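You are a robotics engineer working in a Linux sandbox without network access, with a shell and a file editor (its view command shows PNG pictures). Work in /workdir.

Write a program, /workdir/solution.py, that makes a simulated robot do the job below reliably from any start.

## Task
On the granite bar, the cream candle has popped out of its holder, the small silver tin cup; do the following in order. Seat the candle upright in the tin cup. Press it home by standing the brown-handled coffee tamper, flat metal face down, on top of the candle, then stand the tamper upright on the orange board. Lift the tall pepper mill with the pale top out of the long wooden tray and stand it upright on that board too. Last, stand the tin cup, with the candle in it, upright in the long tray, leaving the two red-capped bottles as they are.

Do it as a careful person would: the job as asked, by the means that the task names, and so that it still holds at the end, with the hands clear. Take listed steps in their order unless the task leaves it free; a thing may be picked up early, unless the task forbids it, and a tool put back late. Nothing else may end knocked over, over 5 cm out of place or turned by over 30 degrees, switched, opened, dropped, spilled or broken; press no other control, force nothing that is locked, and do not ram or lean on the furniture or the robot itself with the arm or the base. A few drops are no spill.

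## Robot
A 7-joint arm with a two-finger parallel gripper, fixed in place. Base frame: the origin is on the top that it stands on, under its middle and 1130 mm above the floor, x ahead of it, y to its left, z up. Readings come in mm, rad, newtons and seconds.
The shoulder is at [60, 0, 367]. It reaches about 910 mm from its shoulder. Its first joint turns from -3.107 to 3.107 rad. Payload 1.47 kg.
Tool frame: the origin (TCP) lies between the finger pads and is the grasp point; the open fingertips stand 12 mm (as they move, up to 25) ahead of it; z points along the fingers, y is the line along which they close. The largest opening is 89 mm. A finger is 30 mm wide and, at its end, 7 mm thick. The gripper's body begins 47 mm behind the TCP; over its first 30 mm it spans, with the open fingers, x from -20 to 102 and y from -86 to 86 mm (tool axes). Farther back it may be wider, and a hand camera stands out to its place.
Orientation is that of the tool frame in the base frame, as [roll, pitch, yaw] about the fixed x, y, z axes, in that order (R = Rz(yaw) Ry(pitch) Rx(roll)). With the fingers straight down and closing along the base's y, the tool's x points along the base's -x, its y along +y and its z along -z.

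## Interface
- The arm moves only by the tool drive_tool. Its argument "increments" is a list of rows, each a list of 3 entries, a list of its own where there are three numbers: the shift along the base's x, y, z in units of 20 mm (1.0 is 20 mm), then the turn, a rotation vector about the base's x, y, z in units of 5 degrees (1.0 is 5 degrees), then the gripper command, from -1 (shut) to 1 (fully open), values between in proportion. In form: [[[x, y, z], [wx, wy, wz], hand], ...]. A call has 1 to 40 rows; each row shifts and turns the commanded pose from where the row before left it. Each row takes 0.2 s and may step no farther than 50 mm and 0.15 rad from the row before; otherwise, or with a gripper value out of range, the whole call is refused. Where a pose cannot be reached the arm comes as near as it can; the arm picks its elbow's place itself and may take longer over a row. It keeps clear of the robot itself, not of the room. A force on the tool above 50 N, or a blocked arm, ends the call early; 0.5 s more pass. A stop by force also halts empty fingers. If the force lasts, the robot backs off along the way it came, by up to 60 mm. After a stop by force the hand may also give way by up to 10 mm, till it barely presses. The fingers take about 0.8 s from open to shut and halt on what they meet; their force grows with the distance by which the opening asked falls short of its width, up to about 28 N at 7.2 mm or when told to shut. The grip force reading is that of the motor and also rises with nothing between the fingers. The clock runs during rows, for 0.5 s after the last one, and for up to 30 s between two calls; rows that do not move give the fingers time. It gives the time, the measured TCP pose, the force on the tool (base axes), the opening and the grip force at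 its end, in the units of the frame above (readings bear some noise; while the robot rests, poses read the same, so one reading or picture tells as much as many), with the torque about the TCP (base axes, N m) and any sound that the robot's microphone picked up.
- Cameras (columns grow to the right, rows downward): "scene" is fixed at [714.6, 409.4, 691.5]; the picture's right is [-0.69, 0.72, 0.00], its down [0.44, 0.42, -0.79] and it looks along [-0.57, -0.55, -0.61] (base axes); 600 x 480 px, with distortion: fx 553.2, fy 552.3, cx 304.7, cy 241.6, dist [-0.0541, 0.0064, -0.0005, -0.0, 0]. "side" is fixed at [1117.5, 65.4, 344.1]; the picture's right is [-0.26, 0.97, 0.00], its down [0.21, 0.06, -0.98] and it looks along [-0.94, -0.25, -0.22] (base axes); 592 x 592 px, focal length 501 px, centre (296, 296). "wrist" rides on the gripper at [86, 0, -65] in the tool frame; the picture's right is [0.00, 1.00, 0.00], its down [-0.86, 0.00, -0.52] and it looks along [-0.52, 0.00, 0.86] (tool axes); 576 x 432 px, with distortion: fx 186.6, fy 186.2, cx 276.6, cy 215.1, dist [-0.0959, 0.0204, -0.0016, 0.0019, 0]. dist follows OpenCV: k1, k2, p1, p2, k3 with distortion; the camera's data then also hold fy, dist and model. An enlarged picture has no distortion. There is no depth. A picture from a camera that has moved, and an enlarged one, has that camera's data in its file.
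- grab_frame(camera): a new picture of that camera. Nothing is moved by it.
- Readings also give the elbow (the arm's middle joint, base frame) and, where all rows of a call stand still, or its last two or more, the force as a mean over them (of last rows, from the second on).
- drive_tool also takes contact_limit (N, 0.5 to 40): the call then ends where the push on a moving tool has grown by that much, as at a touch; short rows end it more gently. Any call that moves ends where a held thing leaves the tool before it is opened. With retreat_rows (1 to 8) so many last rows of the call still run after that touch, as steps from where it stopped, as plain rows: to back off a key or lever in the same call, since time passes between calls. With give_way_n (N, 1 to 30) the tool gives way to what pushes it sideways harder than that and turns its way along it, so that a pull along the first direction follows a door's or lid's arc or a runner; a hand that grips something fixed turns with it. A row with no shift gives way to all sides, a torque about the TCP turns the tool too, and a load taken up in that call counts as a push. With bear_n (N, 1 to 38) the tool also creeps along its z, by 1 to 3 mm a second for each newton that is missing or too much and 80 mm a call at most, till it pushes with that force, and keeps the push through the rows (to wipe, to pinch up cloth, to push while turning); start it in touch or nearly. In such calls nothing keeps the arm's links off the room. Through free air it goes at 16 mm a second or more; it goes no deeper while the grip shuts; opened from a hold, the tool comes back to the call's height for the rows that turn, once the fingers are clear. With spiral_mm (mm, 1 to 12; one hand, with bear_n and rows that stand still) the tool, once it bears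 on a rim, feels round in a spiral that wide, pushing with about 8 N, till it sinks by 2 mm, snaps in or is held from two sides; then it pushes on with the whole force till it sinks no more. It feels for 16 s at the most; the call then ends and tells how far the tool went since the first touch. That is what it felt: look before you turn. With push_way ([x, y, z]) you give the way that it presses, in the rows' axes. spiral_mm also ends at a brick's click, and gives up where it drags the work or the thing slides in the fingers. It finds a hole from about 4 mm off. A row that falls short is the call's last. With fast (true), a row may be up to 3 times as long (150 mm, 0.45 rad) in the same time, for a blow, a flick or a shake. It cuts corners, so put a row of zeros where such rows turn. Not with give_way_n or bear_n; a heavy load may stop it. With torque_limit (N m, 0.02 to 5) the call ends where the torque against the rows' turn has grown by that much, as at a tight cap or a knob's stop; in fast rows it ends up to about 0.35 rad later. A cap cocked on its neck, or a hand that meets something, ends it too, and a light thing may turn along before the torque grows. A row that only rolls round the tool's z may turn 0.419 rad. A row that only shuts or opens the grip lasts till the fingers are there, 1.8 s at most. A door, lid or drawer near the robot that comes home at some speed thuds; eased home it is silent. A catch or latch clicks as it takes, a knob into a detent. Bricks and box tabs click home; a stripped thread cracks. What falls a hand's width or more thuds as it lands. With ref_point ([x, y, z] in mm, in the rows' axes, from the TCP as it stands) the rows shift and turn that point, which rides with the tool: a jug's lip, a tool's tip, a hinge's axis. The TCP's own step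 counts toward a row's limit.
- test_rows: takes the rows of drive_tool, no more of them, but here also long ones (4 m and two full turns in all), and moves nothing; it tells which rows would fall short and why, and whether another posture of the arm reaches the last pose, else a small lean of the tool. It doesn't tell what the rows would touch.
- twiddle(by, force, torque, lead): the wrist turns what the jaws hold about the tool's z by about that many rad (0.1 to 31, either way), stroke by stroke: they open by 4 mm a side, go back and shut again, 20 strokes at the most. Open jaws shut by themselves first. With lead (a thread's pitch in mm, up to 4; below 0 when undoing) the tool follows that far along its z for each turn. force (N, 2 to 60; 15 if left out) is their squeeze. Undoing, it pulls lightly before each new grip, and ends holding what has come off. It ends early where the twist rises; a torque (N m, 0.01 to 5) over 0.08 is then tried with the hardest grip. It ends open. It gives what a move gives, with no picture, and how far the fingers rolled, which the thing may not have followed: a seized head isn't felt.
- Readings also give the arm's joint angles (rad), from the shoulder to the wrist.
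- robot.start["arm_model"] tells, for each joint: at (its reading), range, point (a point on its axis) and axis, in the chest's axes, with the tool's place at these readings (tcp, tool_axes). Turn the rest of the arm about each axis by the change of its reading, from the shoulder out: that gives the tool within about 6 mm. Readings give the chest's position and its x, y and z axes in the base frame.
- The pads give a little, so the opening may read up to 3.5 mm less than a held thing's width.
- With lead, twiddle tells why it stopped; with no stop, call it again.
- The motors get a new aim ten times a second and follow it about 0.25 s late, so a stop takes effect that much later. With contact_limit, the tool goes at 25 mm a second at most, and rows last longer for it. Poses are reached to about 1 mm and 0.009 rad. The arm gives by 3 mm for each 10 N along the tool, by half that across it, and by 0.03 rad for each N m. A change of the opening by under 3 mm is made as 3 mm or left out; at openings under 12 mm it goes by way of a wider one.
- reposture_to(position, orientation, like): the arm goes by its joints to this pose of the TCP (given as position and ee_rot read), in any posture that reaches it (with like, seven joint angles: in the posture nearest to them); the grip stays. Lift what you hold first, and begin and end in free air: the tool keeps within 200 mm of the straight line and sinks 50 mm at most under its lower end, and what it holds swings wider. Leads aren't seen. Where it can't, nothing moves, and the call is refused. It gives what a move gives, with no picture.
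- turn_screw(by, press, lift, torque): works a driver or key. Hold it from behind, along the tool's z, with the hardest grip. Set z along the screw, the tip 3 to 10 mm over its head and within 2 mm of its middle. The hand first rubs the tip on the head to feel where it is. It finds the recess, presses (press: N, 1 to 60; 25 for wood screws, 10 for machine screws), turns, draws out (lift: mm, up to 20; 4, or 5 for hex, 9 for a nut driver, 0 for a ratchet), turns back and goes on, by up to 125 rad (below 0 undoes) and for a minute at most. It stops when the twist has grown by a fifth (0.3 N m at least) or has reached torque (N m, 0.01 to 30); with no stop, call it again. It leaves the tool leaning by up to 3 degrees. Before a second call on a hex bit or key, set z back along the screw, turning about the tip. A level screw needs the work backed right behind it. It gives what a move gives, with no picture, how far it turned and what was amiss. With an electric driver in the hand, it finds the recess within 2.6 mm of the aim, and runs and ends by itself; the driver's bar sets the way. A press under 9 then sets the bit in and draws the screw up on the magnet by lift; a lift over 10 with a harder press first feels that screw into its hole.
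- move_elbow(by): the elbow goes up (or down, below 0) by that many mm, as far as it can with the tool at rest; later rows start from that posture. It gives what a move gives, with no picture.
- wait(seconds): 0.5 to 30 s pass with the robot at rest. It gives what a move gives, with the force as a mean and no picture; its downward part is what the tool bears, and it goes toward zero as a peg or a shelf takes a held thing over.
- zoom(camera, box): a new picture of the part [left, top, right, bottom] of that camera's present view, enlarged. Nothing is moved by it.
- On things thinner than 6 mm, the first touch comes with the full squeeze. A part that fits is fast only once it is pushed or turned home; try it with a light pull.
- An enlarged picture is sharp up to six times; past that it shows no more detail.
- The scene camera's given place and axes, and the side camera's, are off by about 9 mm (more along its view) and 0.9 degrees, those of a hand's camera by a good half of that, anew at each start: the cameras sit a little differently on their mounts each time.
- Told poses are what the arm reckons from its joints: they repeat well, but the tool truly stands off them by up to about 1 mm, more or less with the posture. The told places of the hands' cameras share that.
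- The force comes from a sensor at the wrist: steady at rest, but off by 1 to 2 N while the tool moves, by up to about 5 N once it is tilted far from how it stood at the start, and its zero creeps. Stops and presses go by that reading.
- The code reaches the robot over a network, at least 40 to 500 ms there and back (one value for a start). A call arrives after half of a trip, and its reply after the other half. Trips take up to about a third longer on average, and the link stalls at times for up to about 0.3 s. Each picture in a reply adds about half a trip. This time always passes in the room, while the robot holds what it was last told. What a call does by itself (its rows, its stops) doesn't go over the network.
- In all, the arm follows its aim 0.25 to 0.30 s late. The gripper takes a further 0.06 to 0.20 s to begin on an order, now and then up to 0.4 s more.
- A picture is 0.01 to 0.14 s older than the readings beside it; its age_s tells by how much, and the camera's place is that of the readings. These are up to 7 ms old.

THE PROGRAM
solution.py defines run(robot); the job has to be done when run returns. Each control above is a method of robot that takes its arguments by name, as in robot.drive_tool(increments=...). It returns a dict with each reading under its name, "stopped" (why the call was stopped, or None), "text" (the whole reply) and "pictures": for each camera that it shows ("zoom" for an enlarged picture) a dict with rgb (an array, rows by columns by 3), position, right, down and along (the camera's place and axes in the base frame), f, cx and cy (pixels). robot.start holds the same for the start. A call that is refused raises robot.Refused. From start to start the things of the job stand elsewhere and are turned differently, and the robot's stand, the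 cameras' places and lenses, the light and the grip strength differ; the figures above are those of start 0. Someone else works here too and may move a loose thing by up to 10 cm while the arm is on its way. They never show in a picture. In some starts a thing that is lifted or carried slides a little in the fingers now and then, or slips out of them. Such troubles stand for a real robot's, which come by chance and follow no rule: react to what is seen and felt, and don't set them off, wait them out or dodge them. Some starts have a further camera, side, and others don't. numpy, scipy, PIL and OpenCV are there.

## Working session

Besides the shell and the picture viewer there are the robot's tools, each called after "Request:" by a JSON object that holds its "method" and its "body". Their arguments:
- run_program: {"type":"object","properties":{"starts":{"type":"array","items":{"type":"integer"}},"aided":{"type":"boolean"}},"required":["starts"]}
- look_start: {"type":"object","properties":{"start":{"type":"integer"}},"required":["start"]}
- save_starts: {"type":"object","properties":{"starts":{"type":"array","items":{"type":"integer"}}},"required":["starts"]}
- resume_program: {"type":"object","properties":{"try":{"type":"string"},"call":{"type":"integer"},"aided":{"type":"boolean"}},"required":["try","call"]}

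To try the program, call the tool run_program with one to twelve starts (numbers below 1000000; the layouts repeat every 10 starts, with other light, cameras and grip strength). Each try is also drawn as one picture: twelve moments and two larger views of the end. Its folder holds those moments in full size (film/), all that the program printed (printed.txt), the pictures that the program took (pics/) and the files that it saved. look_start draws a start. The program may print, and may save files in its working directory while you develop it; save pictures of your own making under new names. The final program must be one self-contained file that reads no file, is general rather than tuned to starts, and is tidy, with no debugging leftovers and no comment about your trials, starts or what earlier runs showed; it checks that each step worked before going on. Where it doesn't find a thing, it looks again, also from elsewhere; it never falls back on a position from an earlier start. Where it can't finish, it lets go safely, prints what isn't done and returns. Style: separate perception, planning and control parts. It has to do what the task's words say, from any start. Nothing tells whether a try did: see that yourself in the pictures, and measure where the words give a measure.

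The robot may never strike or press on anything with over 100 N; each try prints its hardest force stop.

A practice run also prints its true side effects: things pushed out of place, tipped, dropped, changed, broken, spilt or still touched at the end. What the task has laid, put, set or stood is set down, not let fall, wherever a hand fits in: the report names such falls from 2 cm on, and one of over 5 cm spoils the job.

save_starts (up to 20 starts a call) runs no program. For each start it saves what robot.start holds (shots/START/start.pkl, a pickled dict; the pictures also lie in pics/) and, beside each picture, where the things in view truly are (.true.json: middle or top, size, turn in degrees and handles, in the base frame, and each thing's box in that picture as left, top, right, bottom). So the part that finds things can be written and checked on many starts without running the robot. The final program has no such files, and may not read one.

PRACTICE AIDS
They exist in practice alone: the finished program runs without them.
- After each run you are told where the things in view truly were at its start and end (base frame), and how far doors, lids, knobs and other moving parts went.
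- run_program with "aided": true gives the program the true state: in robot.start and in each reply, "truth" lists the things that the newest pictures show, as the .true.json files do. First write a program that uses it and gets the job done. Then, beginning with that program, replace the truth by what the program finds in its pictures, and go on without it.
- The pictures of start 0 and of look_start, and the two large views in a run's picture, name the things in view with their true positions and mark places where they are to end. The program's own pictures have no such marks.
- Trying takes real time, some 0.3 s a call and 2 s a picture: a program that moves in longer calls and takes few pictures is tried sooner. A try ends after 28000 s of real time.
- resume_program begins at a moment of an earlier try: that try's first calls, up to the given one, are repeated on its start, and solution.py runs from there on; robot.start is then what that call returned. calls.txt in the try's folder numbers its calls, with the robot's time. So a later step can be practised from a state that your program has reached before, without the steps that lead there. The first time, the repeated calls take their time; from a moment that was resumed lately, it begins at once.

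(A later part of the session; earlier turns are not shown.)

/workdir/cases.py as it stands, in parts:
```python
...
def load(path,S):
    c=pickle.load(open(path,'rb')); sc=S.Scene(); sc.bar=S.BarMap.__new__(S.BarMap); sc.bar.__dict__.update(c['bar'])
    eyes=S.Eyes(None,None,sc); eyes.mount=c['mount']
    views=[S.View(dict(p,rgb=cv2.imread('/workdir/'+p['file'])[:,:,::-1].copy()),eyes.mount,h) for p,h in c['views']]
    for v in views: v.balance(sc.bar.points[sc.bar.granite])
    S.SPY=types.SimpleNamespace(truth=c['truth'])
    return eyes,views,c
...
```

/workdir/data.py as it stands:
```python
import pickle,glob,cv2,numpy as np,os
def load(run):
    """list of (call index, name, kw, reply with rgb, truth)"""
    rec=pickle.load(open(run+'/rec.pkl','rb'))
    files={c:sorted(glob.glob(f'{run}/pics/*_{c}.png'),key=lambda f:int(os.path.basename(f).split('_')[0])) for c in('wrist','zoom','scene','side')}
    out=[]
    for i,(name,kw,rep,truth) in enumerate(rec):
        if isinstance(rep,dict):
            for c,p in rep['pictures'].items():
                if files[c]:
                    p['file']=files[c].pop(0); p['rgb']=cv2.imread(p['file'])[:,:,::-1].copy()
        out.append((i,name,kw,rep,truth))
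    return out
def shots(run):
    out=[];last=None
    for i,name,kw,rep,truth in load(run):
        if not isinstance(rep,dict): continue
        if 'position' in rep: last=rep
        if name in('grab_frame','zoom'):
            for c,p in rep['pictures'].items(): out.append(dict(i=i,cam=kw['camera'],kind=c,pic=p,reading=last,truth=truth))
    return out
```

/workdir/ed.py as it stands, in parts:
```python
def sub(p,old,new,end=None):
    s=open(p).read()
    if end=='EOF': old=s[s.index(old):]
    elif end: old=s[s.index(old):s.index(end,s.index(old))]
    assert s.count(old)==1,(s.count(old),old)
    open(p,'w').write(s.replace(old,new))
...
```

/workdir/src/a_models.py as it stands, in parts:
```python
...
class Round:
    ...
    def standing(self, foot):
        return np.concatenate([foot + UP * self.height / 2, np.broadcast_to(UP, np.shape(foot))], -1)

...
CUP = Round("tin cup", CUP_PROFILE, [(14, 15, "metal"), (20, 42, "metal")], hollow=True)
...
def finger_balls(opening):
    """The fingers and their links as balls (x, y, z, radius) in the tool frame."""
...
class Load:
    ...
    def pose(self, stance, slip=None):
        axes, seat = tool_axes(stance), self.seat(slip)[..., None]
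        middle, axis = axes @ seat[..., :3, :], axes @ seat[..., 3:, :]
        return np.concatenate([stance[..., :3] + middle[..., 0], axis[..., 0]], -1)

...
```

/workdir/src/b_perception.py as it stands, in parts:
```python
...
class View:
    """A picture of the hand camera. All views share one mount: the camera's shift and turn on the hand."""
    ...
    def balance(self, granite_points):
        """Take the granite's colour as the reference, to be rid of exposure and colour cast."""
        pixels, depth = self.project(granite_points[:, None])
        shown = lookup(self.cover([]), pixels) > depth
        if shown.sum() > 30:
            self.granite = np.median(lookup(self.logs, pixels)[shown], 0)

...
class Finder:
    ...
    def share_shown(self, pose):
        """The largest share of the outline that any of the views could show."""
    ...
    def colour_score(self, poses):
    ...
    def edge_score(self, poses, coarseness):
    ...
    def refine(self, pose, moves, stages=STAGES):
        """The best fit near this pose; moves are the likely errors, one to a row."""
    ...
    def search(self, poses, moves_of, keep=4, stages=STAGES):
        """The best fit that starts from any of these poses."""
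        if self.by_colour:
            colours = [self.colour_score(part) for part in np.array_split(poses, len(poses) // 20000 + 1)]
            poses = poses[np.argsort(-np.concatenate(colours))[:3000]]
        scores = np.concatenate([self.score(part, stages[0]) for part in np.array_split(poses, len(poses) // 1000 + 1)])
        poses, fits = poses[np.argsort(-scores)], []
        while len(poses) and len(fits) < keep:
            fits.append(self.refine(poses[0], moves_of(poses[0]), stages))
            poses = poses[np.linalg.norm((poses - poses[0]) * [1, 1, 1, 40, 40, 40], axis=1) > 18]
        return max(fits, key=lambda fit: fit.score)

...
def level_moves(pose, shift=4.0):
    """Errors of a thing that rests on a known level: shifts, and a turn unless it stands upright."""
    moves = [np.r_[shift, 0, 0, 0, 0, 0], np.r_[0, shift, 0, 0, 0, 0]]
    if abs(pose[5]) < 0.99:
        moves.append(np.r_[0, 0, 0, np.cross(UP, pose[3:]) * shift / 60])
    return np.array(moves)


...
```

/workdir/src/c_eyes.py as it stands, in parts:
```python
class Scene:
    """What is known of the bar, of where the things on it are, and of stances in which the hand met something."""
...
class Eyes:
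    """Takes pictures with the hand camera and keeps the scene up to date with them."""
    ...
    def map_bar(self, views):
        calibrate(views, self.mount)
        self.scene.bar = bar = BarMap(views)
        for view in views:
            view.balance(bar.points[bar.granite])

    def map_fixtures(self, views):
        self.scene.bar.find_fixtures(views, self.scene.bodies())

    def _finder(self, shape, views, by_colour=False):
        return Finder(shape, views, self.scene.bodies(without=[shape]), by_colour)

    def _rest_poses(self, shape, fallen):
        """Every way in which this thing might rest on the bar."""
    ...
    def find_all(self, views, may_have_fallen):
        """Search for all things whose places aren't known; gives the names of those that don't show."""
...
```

View /workdir/runs/014_start31/film.png

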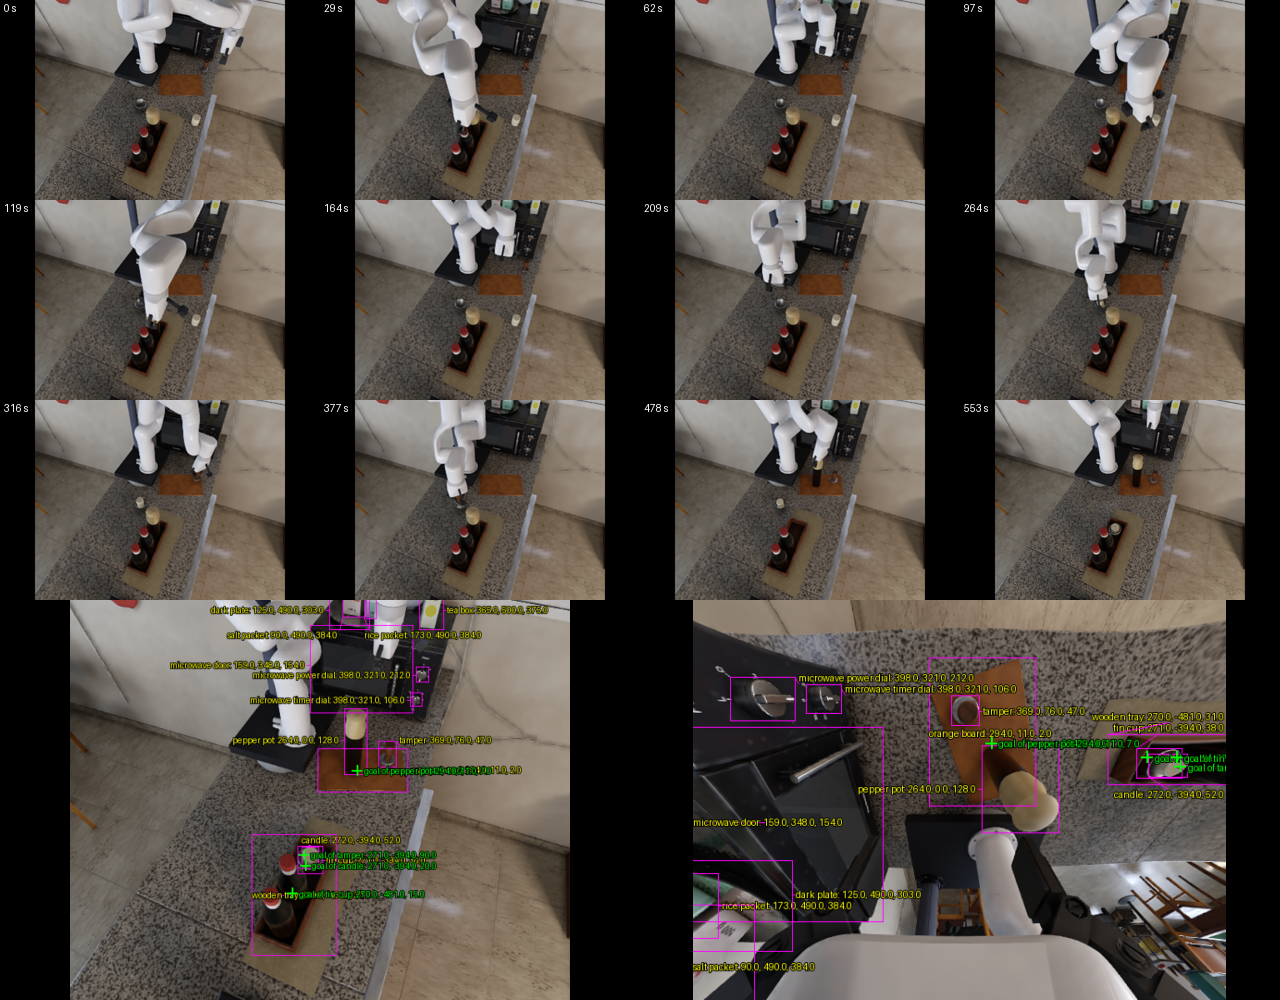

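```bash
cd /workdir && ls runs/014_start31/pics | head -60; cat cases.py; cat src/dev.py; cat ed.py; ls; cat runs/014_start31/pics/$(ls runs/014_start31/pics | grep json | sed -n 3p)
```

```text
000_scene.json
000_scene.png
000_side.json
000_side.png
000_wrist.json
000_wrist.png
006_wrist.json
006_wrist.png
009_wrist.json
009_wrist.png
013_wrist.json
013_wrist.png
017_wrist.json
017_wrist.png
022_wrist.json
022_wrist.png
029_wrist.json
029_wrist.png
044_wrist.json
044_wrist.png
048_wrist.json
048_wrist.png
052_wrist.json
052_wrist.png
064_wrist.json
064_wrist.png
068_wrist.json
068_wrist.png
070_wrist.json
070_wrist.png
074_wrist.json
074_wrist.png
077_wrist.json
077_wrist.png
082_wrist.json
082_wrist.png
087_wrist.json
087_wrist.png
088_zoom.json
088_zoom.png
095_wrist.json
095_wrist.png
098_wrist.json
098_wrist.png
099_zoom.json
099_zoom.png
102_wrist.json
102_wrist.png
107_wrist.json
107_wrist.png
109_wrist.json
109_wrist.png
111_wrist.json
111_wrist.png
114_wrist.json
114_wrist.png
116_wrist.json
116_wrist.png
118_wrist.json
118_wrist.png
"""capture the inputs of each look round of the given runs into tmp/cases; load(path, S) rebuilds them with new code"""
import sys,os,pickle,types,numpy as np,cv2,glob
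from data import load as load_run
class Stop(BaseException): pass
def capture(run,limit=4):
    rec=load_run(run); code=open(run+'/solution.py').read(); name=os.path.basename(run)
    class R:
        class Refused(Exception): pass
        start=rec[0][3]; n=0
        def __getattr__(s,nm):
            def call(**kw):
                R.n+=1
                if R.n>=len(rec): raise Stop()
                assert rec[R.n][1]==nm,(run,R.n,rec[R.n][1],nm)
                if isinstance(rec[R.n][3],str): raise R.Refused(rec[R.n][3])
                return rec[R.n][3]
            return call
    os.makedirs('/workdir/tmp/cases',exist_ok=True); os.makedirs('/workdir/tmp/rp'+name,exist_ok=True); os.chdir('/workdir/tmp/rp'+name)
    mod=types.ModuleType('sol'); sys.modules['sol']=mod; ns=mod.__dict__; exec(compile(code,'sol','exec'),ns); ns['print']=lambda *a,**k:None
    vi=mod.View.__init__
    def init(s,p,m,h): s.pic={k:v for k,v in p.items() if k!='rgb'}; vi(s,p,m,h)
    mod.View.__init__=init
    fa=mod.Eyes.find_all; seen=[]
    def find_all(s,views,may_have_fallen):
        if not any(views is v for v in seen) and may_have_fallen or not may_have_fallen and len(views)>5:
            if may_have_fallen: seen.append(views)
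            pickle.dump(dict(views=[(v.pic,v.hand) for v in views],mount=s.mount.copy(),bar=dict(s.scene.bar.__dict__),truth=rec[R.n][4],fallen=may_have_fallen),open(f'/workdir/tmp/cases/{name}_{R.n:03d}.pkl','wb'))
            if len(seen)>=limit: raise Stop()
        return fa(s,views,may_have_fallen)
    mod.Eyes.find_all=find_all
    ns['SPY']=ns['_Spy'](R())
    try: ns['Job'](ns['SPY']).run()
    except Stop: pass
    except AssertionError as e: print('diverged',e)
    os.chdir('/workdir')
def load(path,S):
    c=pickle.load(open(path,'rb')); sc=S.Scene(); sc.bar=S.BarMap.__new__(S.BarMap); sc.bar.__dict__.update(c['bar'])
    eyes=S.Eyes(None,None,sc); eyes.mount=c['mount']
    views=[S.View(dict(p,rgb=cv2.imread('/workdir/'+p['file'])[:,:,::-1].copy()),eyes.mount,h) for p,h in c['views']]
    for v in views: v.balance(sc.bar.points[sc.bar.granite])
    S.SPY=types.SimpleNamespace(truth=c['truth'])
    return eyes,views,c
if __name__=='__main__':
    from multiprocessing import Pool
    cv2.setNumThreads(1)
    with Pool(os.cpu_count(),maxtasksperchild=1) as p: p.map(capture,sys.argv[1:],1)


# ---------------------------------------------------------------- dev harness
import pickle as _pickle, time as _time, traceback as _tb
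_LOG = open('log.txt', 'w', buffering=1)
def dlog(*a):
    print(*[np.round(x, 2) if isinstance(x, (np.ndarray, float, np.floating)) else x for x in a], file=_LOG)
class _Spy:
    NAMES = ['candle', 'tin cup', 'tamper', 'pepper pot', 'orange board', 'wooden tray']
    STD = ('clock','position','ee_rot','ft_force','moment','grip_width','gripper_force','joint angles','elbow','chest position','chest axes',"joints allow a turn about the tool's z of",'mean force')
    def __init__(s, robot):
        s._r = robot; s.start = robot.start; s.Refused = robot.Refused; s.rec = []; s.truth = {}; s.seen = {}; s.n = 0
        s._note('start', {}, robot.start)
    def _note(s, name, kw, rep):
        slim = dict(rep); slim['pictures'] = {c: {k: v for k, v in p.items() if k != 'rgb'} for c, p in rep.get('pictures', {}).items()}
        for t in rep.get('truth') or []: s.truth[t['name']] = t
        s.rec.append((name, kw, slim, dict(s.truth)))
        if 'position' in rep:
            extra = [l[:110] for l in rep['text'].split('\n') if l.split(':')[0] not in s.STD]
            dlog(' #%d' % s.n, name[:6], len(kw.get('increments', [])), {k: v for k, v in kw.items() if k != 'increments'} or '', 't', rep['clock'], rep['position'], 'F', rep.get('mean force', rep['ft_force']), 'w', rep['grip_width'], rep['gripper_force'], extra or '')
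        elif name == 'test_rows':
            dlog(' #%d' % s.n, 'test', rep['text'][:150].replace('\n', ' | '))
        for n in s.NAMES:
            t = s.truth.get(n)
            if t:
                k = (t['centre'], t['tilt'])
                if s.seen.get(n) != k: dlog('      T', n, *k); s.seen[n] = k
    def __getattr__(s, name):
        def call(**kw):
            s.n += 1
            try:
                rep = getattr(s._r, name)(**kw)
            except s.Refused as e:
                dlog(' #%d' % s.n, name, 'REFUSED', e); s.rec.append((name, kw, str(e), dict(s.truth))); raise
            s._note(name, kw, rep)
            return rep
        return call
_run = run
def run(robot):
    global SPY
    SPY = _Spy(robot); t = _time.process_time()
    try:
        _run(SPY)
    except BaseException:
        dlog(_tb.format_exc()); raise
    finally:
        dlog('cpu', _time.process_time() - t)
        _pickle.dump(SPY.rec, open('rec.pkl', 'wb'))
_TN = {'candle': 'candle', 'tin cup': 'tin cup', 'tamper': 'tamper', 'pepper mill': 'pepper pot', 'orange board': 'orange board', 'long tray': 'wooden tray'}
def terr(shape, pose):
    t = SPY.truth.get(_TN.get(shape.name))
    if shape is FILLED_CUP: t = SPY.truth.get('tin cup'); pose = FILLED_CUP.point(pose, 25.3)
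    return '' if not t else 'ERR %s' % np.round(pose[:3] - t['centre'], 1)
np.set_printoptions(suppress=True, linewidth=200)
def sub(p,old,new,end=None):
    s=open(p).read()
    if end=='EOF': old=s[s.index(old):]
    elif end: old=s[s.index(old):s.index(end,s.index(old))]
    assert s.count(old)==1,(s.count(old),old)
    open(p,'w').write(s.replace(old,new))
A,B,C,D,E,F=['src/'+n+'.py' for n in 'a_models b_perception c_eyes d_planning e_control f_job'.split()]
__pycache__
build.sh
cases.py
data.py
ed.py
exp1.py
exp2.py
exp3.py
exp4.py
lg.sh
log.txt
mlib.py
mont.py
pics
replay.py
runs
sb.sh
shots
solution.py
src
src_bak_010
start0
t_cal.py
t_cal2.py
t_col.py
t_per.py
t_prof.py
tmp
viz.py
{"position": [421.9, 2.9, 388.7], "right": [-0.0001, 1.0, 0.0014], "down": [0.856, -0.0007, 0.5171], "along": [0.5171, 0.0012, -0.856], "f": 186.6, "cx": 276.6, "cy": 215.1, "fy": 186.2, "dist": [-0.0959, 0.0204, -0.0016, 0.0019, 0], "model": "radial", "age_s": 0.02}
```

```bash
cd /workdir && cat > offl.py <<'EOF'
import json,glob,sys,types,numpy as np,cv2
def build():
    code=''.join(l for f in sorted(glob.glob('/workdir/src/[a-f]_*.py')) for l in open(f) if '#DEV' not in l)
    m=types.ModuleType('S'); sys.modules['S']=m; exec(compile(code,'S','exec'),m.__dict__); return m
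def view(S,path,eyes,opening=88.8):
    p=json.load(open(path.replace('.png','.json'))); p['rgb']=cv2.imread(path)[:,:,::-1].copy()
    C=np.column_stack([p['right'],p['down'],p['along']]); T=np.column_stack([[0,1,0],[-0.856,0,-0.517],[-0.517,0,0.856]])
    R=C@T.T; tcp=np.array(p['position'])-R@[86,0,-65]
    b=np.vstack([S.finger_balls(opening),S.PALM_BALLS]); b[:,:3]=tcp+b[:,:3]@R.T
    v=S.View(p,eyes.mount,b); v.tcp=tcp
    if eyes.scene.bar: v.balance(eyes.scene.bar.points[eyes.scene.bar.granite])
    return v
def survey(S,run,idx=None,verbose=True):
    fs=sorted(glob.glob(run+'/pics/*_wrist.png'))[1:]
    if idx: fs=[fs[i] for i in idx]
    sc=S.Scene(); eyes=S.Eyes(None,None,sc); out=[]
    se=eyes._search
    def search(shape,views,f):
        r=se(shape,views,f); out.append((len(views),shape.name,round(r.score,2),np.round(r.pose[:3]))); return r
    eyes._search=search
    vs=[view(S,f,eyes) for f in fs[:3]]; eyes.map_bar(vs); eyes.map_fixtures(vs); k=3
    while True:
        vs.append(view(S,fs[k],eyes)); k+=1
        if vs[-1].tcp[1]<-450: break
    miss=[]
    for st in range(2):
        eyes.map_bar(vs); sc.poses.clear(); miss.append(eyes.find_all(vs,False)); eyes.map_fixtures(vs)
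        if st==0: vs+=[view(S,f,eyes) for f in fs[k:k+2]]
    return eyes,vs,out,miss
if __name__=='__main__':
    S=build()
    for run in sys.argv[1:]:
        eyes,vs,out,miss=survey(S,run); print(run,miss,np.round(eyes.mount,3))
        for o in out: print('  ',*o)
EOF
python3 offl.py runs/014_start31; nproc
```

```text
runs/014_start31 [[], ['cup or the candle']] [ 1.540e-01 -6.400e-01 -5.627e+00  4.000e-03 -2.000e-03 -2.000e-03]
   4 orange board 0.93 [293.  12.   2.]
   4 long tray 0.54 [ 271. -480.   31.]
   4 bottle 0.53 [ 273. -494.  130.]
   4 bottle 0.58 [ 272. -573.  130.]
   4 pepper mill 0.77 [ 272. -400.  136.]
   4 tamper 0.7 [419. 212.  42.]
   4 cup with the candle 0.31 [ 468. -244.   43.]
   4 tin cup 0.57 [ 115. -262.   25.]
   4 candle 0.82 [ 467. -248.   35.]
   6 orange board 0.91 [293.  12.   2.]
   6 long tray 0.54 [ 271. -479.   31.]
   6 bottle 0.48 [ 272. -493.  130.]
   6 bottle 0.52 [ 272. -573.  130.]
   6 pepper mill 0.71 [ 271. -400.  136.]
   6 tamper 0.69 [418. 212.  42.]
   6 cup with the candle 0.3 [ 468. -244.   43.]
   6 tin cup 0.3 [ 470. -247.   25.]
   6 candle 0.76 [ 466. -248.   35.]
2
```

```bash
cd /workdir && python3 -c "
import cv2,numpy as np,glob
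fs=sorted(glob.glob('runs/014_start31/pics/*_wrist.png'))[1:7]
im=[cv2.imread(f) for f in fs]
cv2.imwrite('tmp/s31_survey.png',np.vstack([np.hstack(im[:3]),np.hstack(im[3:])]))"
```

```text
(no output)
```

View /workdir/tmp/s31_survey.png

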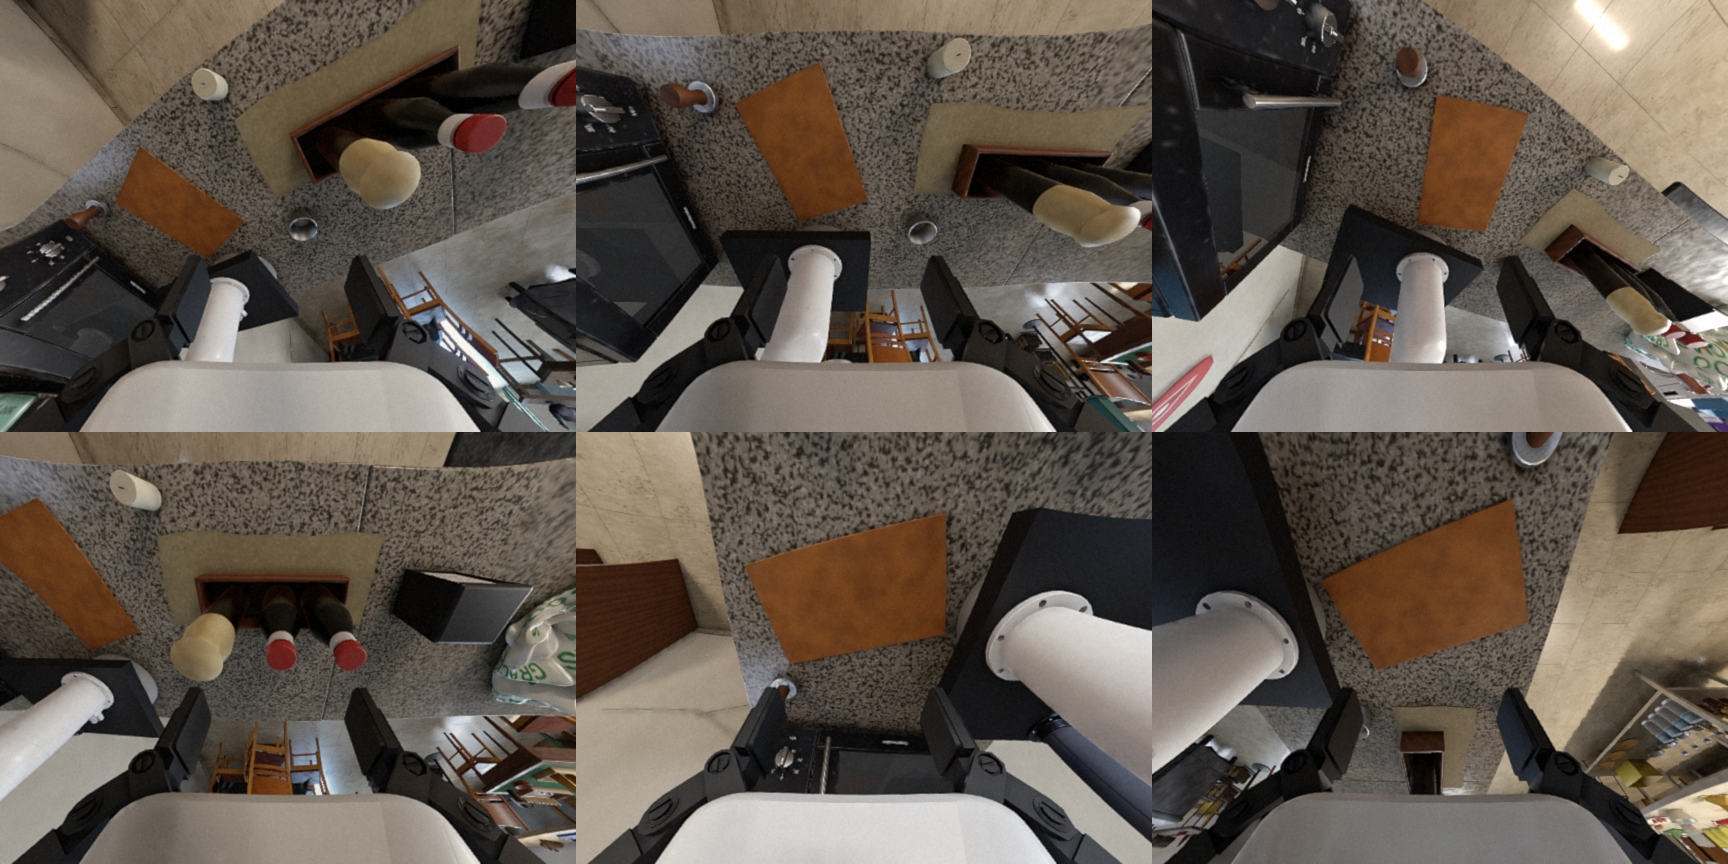

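```bash
cd /workdir && cat > tmp/q1.py <<'EOF'
import sys,time; sys.path.insert(0,'/workdir')
from offl import *
S=build()
eyes,vs,out,miss=survey(S,'runs/014_start31')
for views in (vs[:4],vs):
    f=eyes._finder(S.CUP,views,True); poses=eyes._rest_poses(S.CUP,False)
    true=S.CUP.standing(np.array([117.,-262.5,0]))
    c=f.colour_score(poses); k=np.linalg.norm(poses-true,axis=1).argmin()
    t=time.time(); e=np.concatenate([f.edge_score(p,2.5) for p in np.array_split(poses,30)]); t=time.time()-t
    print(len(poses),'colour',c[k],'rank',(c>c[k]).sum(),'edge coarse',e[k],'rank',(e>e[k]).sum(),'time',t)
    r=f.refine(true,S.level_moves(true)); print(r, f.edge_score(r.pose[None],0.4), f.colour_score(r.pose[None]))
    for v in views:
        g=eyes._finder(S.CUP,[v],True); print('   ',np.round(g.share_shown(r.pose),2), g.edge_score(r.pose[None],0.4), g.colour_score(r.pose[None]))
EOF
python3 tmp/q1.py; ls runs | wc -l; ls runs | tail -40 | tr '\n' ' '; ls tmp/cases | wc -l; cat exp2.py | head -40
```

```text
25331 colour 0.5037563462411205 rank 2914 edge coarse 0.4575808845659255 rank 1 time 2.033418893814087
Fit(pose=array([ 115.20784078, -261.44997791,   25.3       ,    0.        ,
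          0.        ,    1.        ]), score=np.float64(0.5699648863369431)) [0.49055411] [0.53659581]
    1.0 [0.55463329] [0.50885691]
    1.0 [0.56073301] [0.60010778]
    0.07 [0.09728379] [0.]
    0.13 [0.29171964] [0.]
25331 colour 0.4831065696562638 rank 5175 edge coarse 0.3941125291795844 rank 1 time 2.9712605476379395
Fit(pose=array([ 114.97569515, -261.09160106,   25.3       ,    0.        ,
          0.        ,    1.        ]), score=np.float64(0.50632162972682)) [0.4307742] [0.5137852]
    1.0 [0.5503889] [0.50793115]
    1.0 [0.56524395] [0.59929397]
    0.07 [0.09009634] [0.]
    0.13 [0.28718639] [0.]
    0.0 [0.] [0.]
    0.38 [0.23975964] [0.32438578]
64
009_start2 009_start3 009_start4 009_start5 009_start6 009_start8 010_start10 010_start11 010_start12 010_start15 010_start17 010_start4 011_start0 011_start1 011_start2 011_start3 011_start4 011_start5 011_start6 011_start7 011_start8 012_start20 012_start21 012_start22 012_start24 012_start25 012_start26 012_start28 012_start29 012_start3 013_start0 013_start1 013_start2 013_start3 013_start4 013_start8 014_start30 014_start31 014_start32 014_start33 58
import glob,os,numpy as np,cv2,sys
os.chdir('/workdir/tmp'); sys.path.insert(0,'/workdir')
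import solution as S, cases
cv2.setNumThreads(1)
def one(f):
    eyes,views,c=cases.load(f,S); T=c['truth']; out=[os.path.basename(f)]
    S.FILLED_CUP.set_proud(0 if '11_start5' not in f else 12)
    S.dlog=lambda *a: out.append(' '.join(str(np.round(x,2) if isinstance(x,(np.ndarray,float)) else x) for x in a)[:130]) if not any(w in str(a[1]) for w in('bottle','board','tray')) else 0
    out.append(str(eyes.find_all(views,True))); P=eyes.scene.poses; pl=S.Planner(eyes.scene)
    for sh in S.FALLEN_HOLDS:
        if sh in P and S.has_fallen(P[sh]):
            g=pl.free_spot(sh,P[S.BOARD]); out.append('FALLEN %s -> %s'%(sh.name,g)); out.append("grasps "+str(pl.grasps(sh,g)[0]))
    return '\n'.join(out)
if __name__=='__main__':
    from multiprocessing import Pool
    with Pool(2) as p: print('\n'.join(p.map(one,['/workdir/'+a for a in sys.argv[1:]],1)))
```

```bash
cd /workdir; cp solution.py tmp/final_014.py; cat > solution.py <<'EOF'
def run(robot):
    s = robot.start
    print(s["position"], s["ee_rot"], s["joint angles"], s["elbow"]); print(s["text"][-500:])
    for by in (150, -150, 150):
        r = robot.move_elbow(by=by); print(r["joint angles"], r["elbow"], r["text"][-200:])
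EOF
python3 -c "
import pickle;s=pickle.load(open('shots/0/start.pkl','rb'));print(s['arm_model'])"
```

```text
{'at': [-0.60877, -0.00873, 0.04782, 2.13524, 0.00105, 1.01543, 2.57995], 'range': [[-3.05433, 3.05433], [-2.02458, 2.05949], [-3.05433, 3.05433], [-0.05236, 3.15905], [-3.05433, 3.05433], [-1.65806, 3.10669], [-3.05433, 3.05433]], 'point': [[60.0, 0.0, 0.0], [60.0, 0.0, 0.0], [57.9, 1.5, 293.0], [102.4, -26.5, 293.5], [383.3, -203.1, 178.6], [383.3, -203.1, 178.6], [447.7, -243.5, 81.6]], 'axis': [[0.0, 0.0, 1.0], [0.5719, 0.8203, 0.0], [-0.0071, 0.005, 1.0], [0.532, 0.8467, -0.0004], [0.7192, -0.4521, -0.5275], [0.5324, 0.8465, 0.0004], [-0.0001, 0.0005, -1.0]], 'slides': [False, False, False, False, False, False, False], 'tcp': [447.6, -243.4, -68.2], 'tool_axes': [[-1.0, -0.0002, 0.0001], [-0.0002, 1.0, 0.0005], [-0.0001, 0.0005, -1.0]]}
```

Request:
{"method": "resume_program", "body": {"try": "014_start31", "call": 26}}

```text
start 31: the program ran to its end; ended at 95 s after 3 calls; force stops 0; side effects: none; picture: runs/015_start31/film.png
truly, at the start (base frame, mm): candle middle [466.0, -248.0, 35.0], turned 126.0 degrees; tin cup middle [118.0, -263.0, 25.0], turned 137.0 degrees; tamper middle [418.0, 211.0, 43.0], turned 102.0 degrees; orange board middle [294.0, 11.0, 2.0], turned -71.0 degrees; pepper pot middle [271.0, -400.0, 136.0], turned 90.0 degrees; wooden tray middle [270.0, -480.0, 31.0], turned 90.0 degrees; microwave power dial middle [398.0, 321.0, 212.0], turned to 180.0 degrees (shut 0.0, open 180.0); microwave timer dial middle [398.0, 321.0, 106.0], turned to -0.0 degrees (shut 0.0, open 300.0)
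truly, at the end (base frame, mm): candle middle [466.0, -248.0, 35.0], turned 126.0 degrees; tin cup middle [118.0, -263.0, 25.0], turned 137.0 degrees; tamper middle [418.0, 211.0, 43.0], turned 102.0 degrees; orange board middle [294.0, 11.0, 2.0], turned -71.0 degrees; pepper pot middle [271.0, -400.0, 136.0], turned 90.0 degrees; wooden tray middle [270.0, -480.0, 31.0], turned 90.0 degrees; vinegar bottle middle [271.0, -495.0, 130.0], turned -105.0 degrees; vinegar bottle middle [271.0, -575.0, 130.0], turned -143.0 degrees; straw mat middle [301.0, -468.0, 2.0], its own corners [[403.0, -703.0, 2.0], [401.0, -246.0, 2.0], [204.0, -237.0, 2.0], [206.0, -694.0, 2.0]], 100% lying open
truly, parts that move: microwave power dial turns from 0 (shut) to 180 (open) degrees: 180 at the start, 180 to 180 on the way, 180 at the end; microwave timer dial turns from 0 (shut) to 300 (open) degrees: -0 at the start, -0 to -0 on the way, -0 at the end; microwave door turns from 0 (shut) to 100 (open) degrees: 0 at the start, 0 to 0 on the way, 0 at the end
[396.9, -444.1, 350.4] [3.141, 0.002, 0.948] [-3.061, -0.866, 1.614, 1.555, 0.864, 1.546, -2.398] [288.0, -34.0, 555.0]
2, 0.948]
ft_force: [0.3, 0.1, -0.1]
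moment: [-0.03, 0.06, -0.01]
grip_width: 88.7
gripper_force: 0.0
joint angles: [-3.061, -0.866, 1.614, 1.555, 0.864, 1.546, -2.398]
elbow: [288.0, -34.0, 555.0]
out of reach, approached as far as the arm can: row 16 (row 16: joint 1 at its end (1 is at the shoulder); short by 20.0 mm and 0.017 rad)
joints allow a turn about the tool's z of: [5.411, -0.698]
chest position: [0.1, 0.1, 367.1]
chest axes: [[1.0, -0.0001, 0.0], [0.0001, 1.0, 0.0], [0.0, 0.0, 1.0]]
[-3.061, -0.866, 1.616, 1.557, 0.864, 1.545, -2.398] [288.0, -34.0, 555.0] 864, 1.545, -2.398]
elbow: [288.0, -34.0, 555.0]
out of reach, approached as far as the arm can: row 1
chest position: [0.1, 0.1, 367.1]
chest axes: [[1.0, 0.0, 0.0], [0.0, 1.0, 0.0], [0.0, 0.0, 1.0]]
[-3.061, -0.909, 1.576, 1.552, 0.908, 1.578, -2.421] [295.1, -33.8, 547.1] 908, 1.578, -2.421]
elbow: [295.1, -33.8, 547.1]
out of reach, approached as far as the arm can: row 1
chest position: [0.1, 0.1, 367.1]
chest axes: [[1.0, 0.0, 0.0], [0.0, 1.0, 0.0], [0.0, 0.0, 1.0]]
[-3.061, -0.873, 1.607, 1.557, 0.871, 1.55, -2.403] [289.1, -34.2, 553.9] .871, 1.55, -2.403]
elbow: [289.1, -34.2, 553.9]
out of reach, approached as far as the arm can: row 1
chest position: [0.1, 0.1, 367.1]
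chest axes: [[1.0, 0.0, 0.0], [0.0, 1.0, 0.0], [0.0, 0.0, 1.0]]
```

```bash
cd /workdir && cp tmp/final_014.py solution.py && cat data.py && cat > tmp/q2.py <<'EOF'
import sys,glob,pickle,numpy as np
np.set_printoptions(suppress=True,linewidth=200,precision=2)
for run in sorted(glob.glob('runs/01[0-3]_*')):
    try: rec=pickle.load(open(run+'/rec.pkl','rb'))
    except Exception as e: continue
    rows=[]
    for n,(name,kw,rep,t) in enumerate(rec):
        if isinstance(rep,dict) and 'joint angles' in rep:
            j=np.array(rep['joint angles']); p=rep['position']; b=np.arctan2(p[1],p[0]-60)
            rows.append((n,j[0]-b,j[0],j[1],j[2],j[4],j[5],'at its end' in rep['text']))
    r=np.array(rows,float); k=np.abs(r[:,1]).argmax()
    print(run[5:],'max|j1-b|',r[k,:5],'n>1.6:',(np.abs(r[:,1])>1.6).sum(),'max|j1|',np.abs(r[:,2]).max(),'max|j3|',np.abs(r[:,4]).max(),'j5',np.abs(r[:,5]).max(),'minj6',r[:,6].min(),'ends',int(r[:,7].sum()))
EOF
python3 tmp/q2.py
```

```text
import pickle,glob,cv2,numpy as np,os
def load(run):
    """list of (call index, name, kw, reply with rgb, truth)"""
    rec=pickle.load(open(run+'/rec.pkl','rb'))
    files={c:sorted(glob.glob(f'{run}/pics/*_{c}.png'),key=lambda f:int(os.path.basename(f).split('_')[0])) for c in('wrist','zoom','scene','side')}
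    out=[]
    for i,(name,kw,rep,truth) in enumerate(rec):
        if isinstance(rep,dict):
            for c,p in rep['pictures'].items():
                if files[c]:
                    p['file']=files[c].pop(0); p['rgb']=cv2.imread(p['file'])[:,:,::-1].copy()
        out.append((i,name,kw,rep,truth))
    return out
def shots(run):
    out=[];last=None
    for i,name,kw,rep,truth in load(run):
        if not isinstance(rep,dict): continue
        if 'position' in rep: last=rep
        if name in('grab_frame','zoom'):
            for c,p in rep['pictures'].items(): out.append(dict(i=i,cam=kw['camera'],kind=c,pic=p,reading=last,truth=truth))
    return out
010_start10 max|j1-b| [46.    0.62 -0.2   0.05 -0.56] n>1.6: 0 max|j1| 1.161 max|j3| 0.583 j5 0.593 minj6 0.358 ends 0
010_start11 max|j1-b| [62.   -1.46 -0.98 -0.41  1.21] n>1.6: 0 max|j1| 1.511 max|j3| 1.206 j5 0.539 minj6 0.187 ends 0
010_start12 max|j1-b| [93.   -2.68 -2.07 -0.56  2.57] n>1.6: 12 max|j1| 2.681 max|j3| 2.569 j5 0.997 minj6 0.323 ends 0
010_start15 max|j1-b| [159.     0.82  -0.13   0.15  -0.74] n>1.6: 0 max|j1| 1.018 max|j3| 0.744 j5 1.175 minj6 0.178 ends 0
010_start17 max|j1-b| [44.    0.74 -0.38  0.35 -0.87] n>1.6: 0 max|j1| 1.173 max|j3| 0.873 j5 0.597 minj6 -0.077 ends 0
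010_start4 max|j1-b| [107.    -1.45  -1.18   0.1    1.35] n>1.6: 0 max|j1| 1.593 max|j3| 1.351 j5 0.581 minj6 0.407 ends 0
011_start0 max|j1-b| [111.     0.82  -0.06  -0.44  -0.71] n>1.6: 0 max|j1| 0.876 max|j3| 0.831 j5 0.833 minj6 0.36 ends 0
011_start1 max|j1-b| [ 0.   -1.55 -1.9  -0.93  1.23] n>1.6: 0 max|j1| 1.895 max|j3| 1.229 j5 0.871 minj6 0.428 ends 0
011_start2 max|j1-b| [135.     2.94   1.58   0.97  -3.  ] n>1.6: 176 max|j1| 3.058 max|j3| 3.016 j5 1.129 minj6 0.305 ends 0
011_start3 max|j1-b| [ 0.   -1.51 -1.62 -0.88  1.2 ] n>1.6: 0 max|j1| 1.62 max|j3| 1.203 j5 0.909 minj6 0.227 ends 0
011_start4 max|j1-b| [70.   -2.76 -2.2  -0.6   2.64] n>1.6: 55 max|j1| 3.061 max|j3| 2.644 j5 1.021 minj6 0.565 ends 0
011_start5 max|j1-b| [197.     0.9   -0.05   0.15  -0.81] n>1.6: 0 max|j1| 1.107 max|j3| 0.815 j5 1.141 minj6 0.229 ends 0
011_start6 max|j1-b| [58.    0.71 -0.17 -0.41 -0.62] n>1.6: 0 max|j1| 1.11 max|j3| 0.721 j5 0.644 minj6 0.52 ends 0
011_start7 max|j1-b| [ 0.   -1.55 -1.81 -0.94  1.2 ] n>1.6: 0 max|j1| 1.812 max|j3| 1.204 j5 0.86 minj6 0.075 ends 0
011_start8 max|j1-b| [182.     0.88  -0.46  -0.83  -0.66] n>1.6: 0 max|j1| 1.152 max|j3| 0.824 j5 0.543 minj6 0.202 ends 0
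012_start20 max|j1-b| [45.    0.65 -0.17  0.06 -0.58] n>1.6: 0 max|j1| 1.232 max|j3| 0.588 j5 0.555 minj6 0.354 ends 0
012_start21 max|j1-b| [69.   -1.46 -0.99 -0.39  1.22] n>1.6: 0 max|j1| 1.525 max|j3| 1.216 j5 0.541 minj6 0.178 ends 0
012_start22 max|j1-b| [175.     3.09   1.8    0.44  -3.05] n>1.6: 107 max|j1| 3.053 max|j3| 3.051 j5 1.119 minj6 0.295 ends 0
012_start24 max|j1-b| [111.    -2.84  -2.41   0.78   2.9 ] n>1.6: 14 max|j1| 3.03 max|j3| 2.904 j5 1.133 minj6 0.279 ends 0
012_start25 max|j1-b| [205.     0.79  -0.16   0.14  -0.72] n>1.6: 0 max|j1| 1.286 max|j3| 0.716 j5 1.171 minj6 0.117 ends 0
012_start26 max|j1-b| [ 1.    1.46  1.57 -0.79 -1.09] n>1.6: 0 max|j1| 1.573 max|j3| 1.093 j5 0.682 minj6 0.394 ends 0
012_start28 max|j1-b| [ 0.   -1.52 -1.65 -0.9   1.24] n>1.6: 0 max|j1| 1.649 max|j3| 1.239 j5 0.857 minj6 0.197 ends 0
012_start29 max|j1-b| [259.     1.13   0.27   0.21  -0.86] n>1.6: 0 max|j1| 1.014 max|j3| 0.864 j5 1.045 minj6 0.216 ends 0
012_start3 max|j1-b| [ 0.   -1.51 -1.62 -0.88  1.2 ] n>1.6: 0 max|j1| 1.62 max|j3| 1.203 j5 0.871 minj6 0.363 ends 0
013_start0 max|j1-b| [94.    1.13  0.71  0.59 -0.6 ] n>1.6: 0 max|j1| 1.517 max|j3| 1.131 j5 1.377 minj6 0.089 ends 0
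013_start1 max|j1-b| [130.    -1.58  -1.09  -0.78   1.49] n>1.6: 0 max|j1| 1.895 max|j3| 1.489 j5 1.182 minj6 0.195 ends 0
013_start2 max|j1-b| [145.     1.66   1.09   0.58  -1.16] n>1.6: 1 max|j1| 1.618 max|j3| 1.159 j5 1.175 minj6 0.106 ends 0
013_start3 max|j1-b| [ 0.   -1.51 -1.62 -0.88  1.2 ] n>1.6: 0 max|j1| 1.62 max|j3| 1.203 j5 1.147 minj6 0.302 ends 0
013_start4 max|j1-b| [ 0.    1.34  1.57 -0.56 -1.21] n>1.6: 0 max|j1| 1.573 max|j3| 1.208 j5 0.88 minj6 0.59 ends 0
013_start8 max|j1-b| [217.     0.98  -0.05   0.1   -0.9 ] n>1.6: 0 max|j1| 1.002 max|j3| 0.897 j5 0.557 minj6 0.206 ends 0
```

```bash
cd /workdir && cp -r src src_bak_014 && python3 - <<'EOF'
from ed import *
sub(B,'''            colours = [self.colour_score(part) for part in np.array_split(poses, len(poses) // 20000 + 1)]
            poses = poses[np.argsort(-np.concatenate(colours))[:3000]]
''','''            parts = np.array_split(poses, len(poses) // 20000 + 1)
            colours = np.concatenate([self.colour_score(part) for part in parts])
            poses = poses[np.argsort(-colours)[:np.clip((colours > 0.3).sum(), 3000, 20000)]]
''')
EOF
cat > tmp/q3.py <<'EOF'
import sys,time,os; sys.path.insert(0,'/workdir')
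from offl import *
cv2.setNumThreads(1)
S=build()
def one(run):
    try:
        t=time.time(); eyes,vs,out,miss=survey(S,run); t=time.time()-t
        n=len(out); eyes.scene.poses.clear(); m=eyes.find_all(vs[:-2],False)
        a,b=out[n//2:n],out[n:]
        return os.path.basename(run)+' %ds '%t+str(miss+[m] if any(miss+[m]) else '')+' '.join('%s %.2f/%.2f%s'%(x[1][:4],x[2],y[2],'(d%d)'%np.abs(x[3]-y[3]).max() if np.abs(x[3]-y[3]).max()>1 else '') for x,y in zip(a,b))+' tray %s'%b[1][3][:2]
    except Exception as e: return run+' '+repr(e)
if __name__=='__main__':
    from multiprocessing import Pool
    with Pool(2) as p:
        for r in p.imap(one,sorted(glob.glob('runs/01[124]_*'))): print(r,flush=True)
EOF
timeout 575 python3 tmp/q3.py
```

```text
011_start0 39s oran 0.91/0.90 long 0.52/0.52 bott 0.47/0.54 bott 0.52/0.60 pepp 0.69/0.76 tamp 0.72/0.69 cup  0.28/0.29(d13) tin  0.62/0.64 cand 0.79/0.87 tray [ 271. -480.]
011_start1 39s oran 0.93/0.93 long 0.54/0.56 bott 0.51/0.53 bott 0.56/0.63 pepp 0.73/0.78 tamp 0.68/0.70 cup  0.28/0.31(d5) tin  0.53/0.60 cand 0.75/0.81 tray [ 270. -481.]
011_start2 37s oran 0.93/0.94 long 0.52/0.54(d4) bott 0.43/0.50 bott 0.48/0.56 pepp 0.69/0.75 tamp 0.65/0.69 cup  0.24/0.28(d257) tin  0.59/0.63 cand 0.72/0.82 tray [ 274. -482.]
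011_start3 38s oran 0.92/0.92 long 0.54/0.55 bott 0.55/0.62 bott 0.56/0.64 pepp 0.73/0.80 tamp 0.64/0.67 cup  0.28/0.30(d16) tin  0.54/0.60 cand 0.83/0.88 tray [ 270. -481.]
011_start4 39s oran 0.95/0.96 long 0.53/0.54 bott 0.47/0.51 bott 0.53/0.57 pepp 0.67/0.73 tamp 0.62/0.66 cup  0.31/0.34(d344) tin  0.59/0.65 cand 0.75/0.80 tray [ 270. -482.]
011_start5 48s oran 0.87/0.89 long 0.55/0.57 bott 0.49/0.53 bott 0.57/0.63 pepp 0.68/0.74 tamp 0.65/0.64 cup  0.23/0.26(d15) tin  0.64/0.67(d2) cand 0.66/0.76 tray [ 274. -381.]
011_start6 38s [[], ['bottle'], []]oran 0.94/0.95 long 0.51/0.53 bott 0.49/0.52 bott 0.40/0.47(d2) pepp 0.65/0.72 tamp 0.64/0.63(d2) cup  0.31/0.35 tin  0.62/0.64 cand 0.75/0.80 tray [ 273. -480.]
011_start7 46s oran 0.93/0.94 long 0.52/0.55 bott 0.49/0.54 bott 0.47/0.54 pepp 0.69/0.74 tamp 0.68/0.72 cup  0.25/0.27(d334) tin  0.62/0.66 cand 0.78/0.83 tray [ 273. -378.]
011_start8 46s oran 0.93/0.93 long 0.55/0.57 bott 0.52/0.57(d80) bott 0.50/0.68(d80) pepp 0.67/0.75 tamp 0.66/0.72 cup  0.25/0.28 tin  0.70/0.71 cand 0.79/0.85 tray [ 272. -380.]
012_start20 37s oran 0.92/0.92 long 0.55/0.56(d2) bott 0.47/0.54 bott 0.52/0.59 pepp 0.74/0.81 tamp 0.74/0.72 cup  0.28/0.29 tin  0.61/0.63 cand 0.78/0.86 tray [ 270. -482.]
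012_start21 38s oran 0.90/0.93 long 0.53/0.53 bott 0.58/0.52 bott 0.60/0.56 pepp 0.72/0.73 tamp 0.63/0.68 cup  0.34/0.34(d3) tin  0.59/0.55 cand 0.81/0.80 tray [ 270. -481.]
012_start22 36s oran 0.95/0.96 long 0.53/0.55 bott 0.49/0.55 bott 0.57/0.62 pepp 0.76/0.80 tamp 0.64/0.68 cup  0.27/0.29(d217) tin  0.59/0.63 cand 0.75/0.84 tray [ 270. -481.]
012_start24 36s oran 0.91/0.94 long 0.56/0.57 bott 0.53/0.59 bott 0.55/0.62 pepp 0.74/0.81 tamp 0.64/0.70 cup  0.28/0.31 tin  0.59/0.66(d2) cand 0.76/0.82 tray [ 270. -480.]
012_start25 46s oran 0.87/0.90 long 0.54/0.56 bott 0.52/0.55 bott 0.59/0.66 pepp 0.70/0.76 tamp 0.66/0.64 cup  0.24/0.28(d174) tin  0.67/0.71 cand 0.69/0.80 tray [ 272. -379.]
012_start26 37s oran 0.93/0.94 long 0.53/0.55 bott 0.51/0.53 bott 0.53/0.59 pepp 0.72/0.76 tamp 0.69/0.68 cup  0.27/0.32(d277) tin  0.66/0.67(d2) cand 0.76/0.82 tray [ 274. -481.]
012_start28 44s oran 0.90/0.90 long 0.52/0.55 bott 0.44/0.51 bott 0.54/0.60 pepp 0.65/0.72 tamp 0.64/0.69 cup  0.24/0.28(d140) tin  0.67/0.69 cand 0.76/0.83 tray [ 274. -382.]
012_start29 45s oran 0.88/0.89 long 0.54/0.56 bott 0.56/0.60 bott 0.62/0.68 pepp 0.73/0.78 tamp 0.64/0.61 cup  0.27/0.29 tin  0.64/0.66(d2) cand 0.77/0.84 tray [ 273. -330.]
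012_start3 37s oran 0.92/0.92 long 0.55/0.55(d2) bott 0.53/0.60 bott 0.55/0.63 pepp 0.74/0.80 tamp 0.66/0.70 cup  0.28/0.31 tin  0.57/0.63 cand 0.83/0.87 tray [ 271. -481.]
014_start30 39s oran 0.92/0.92 long 0.53/0.55 bott 0.47/0.53 bott 0.52/0.60 pepp 0.70/0.79 tamp 0.72/0.71 cup  0.30/0.32(d219) tin  0.62/0.66 cand 0.78/0.85 tray [ 272. -480.]
014_start31 37s oran 0.91/0.93 long 0.54/0.54 bott 0.48/0.53 bott 0.52/0.58 pepp 0.71/0.77 tamp 0.69/0.70 cup  0.30/0.30(d9) tin  0.51/0.57 cand 0.76/0.82 tray [ 271. -479.]
```

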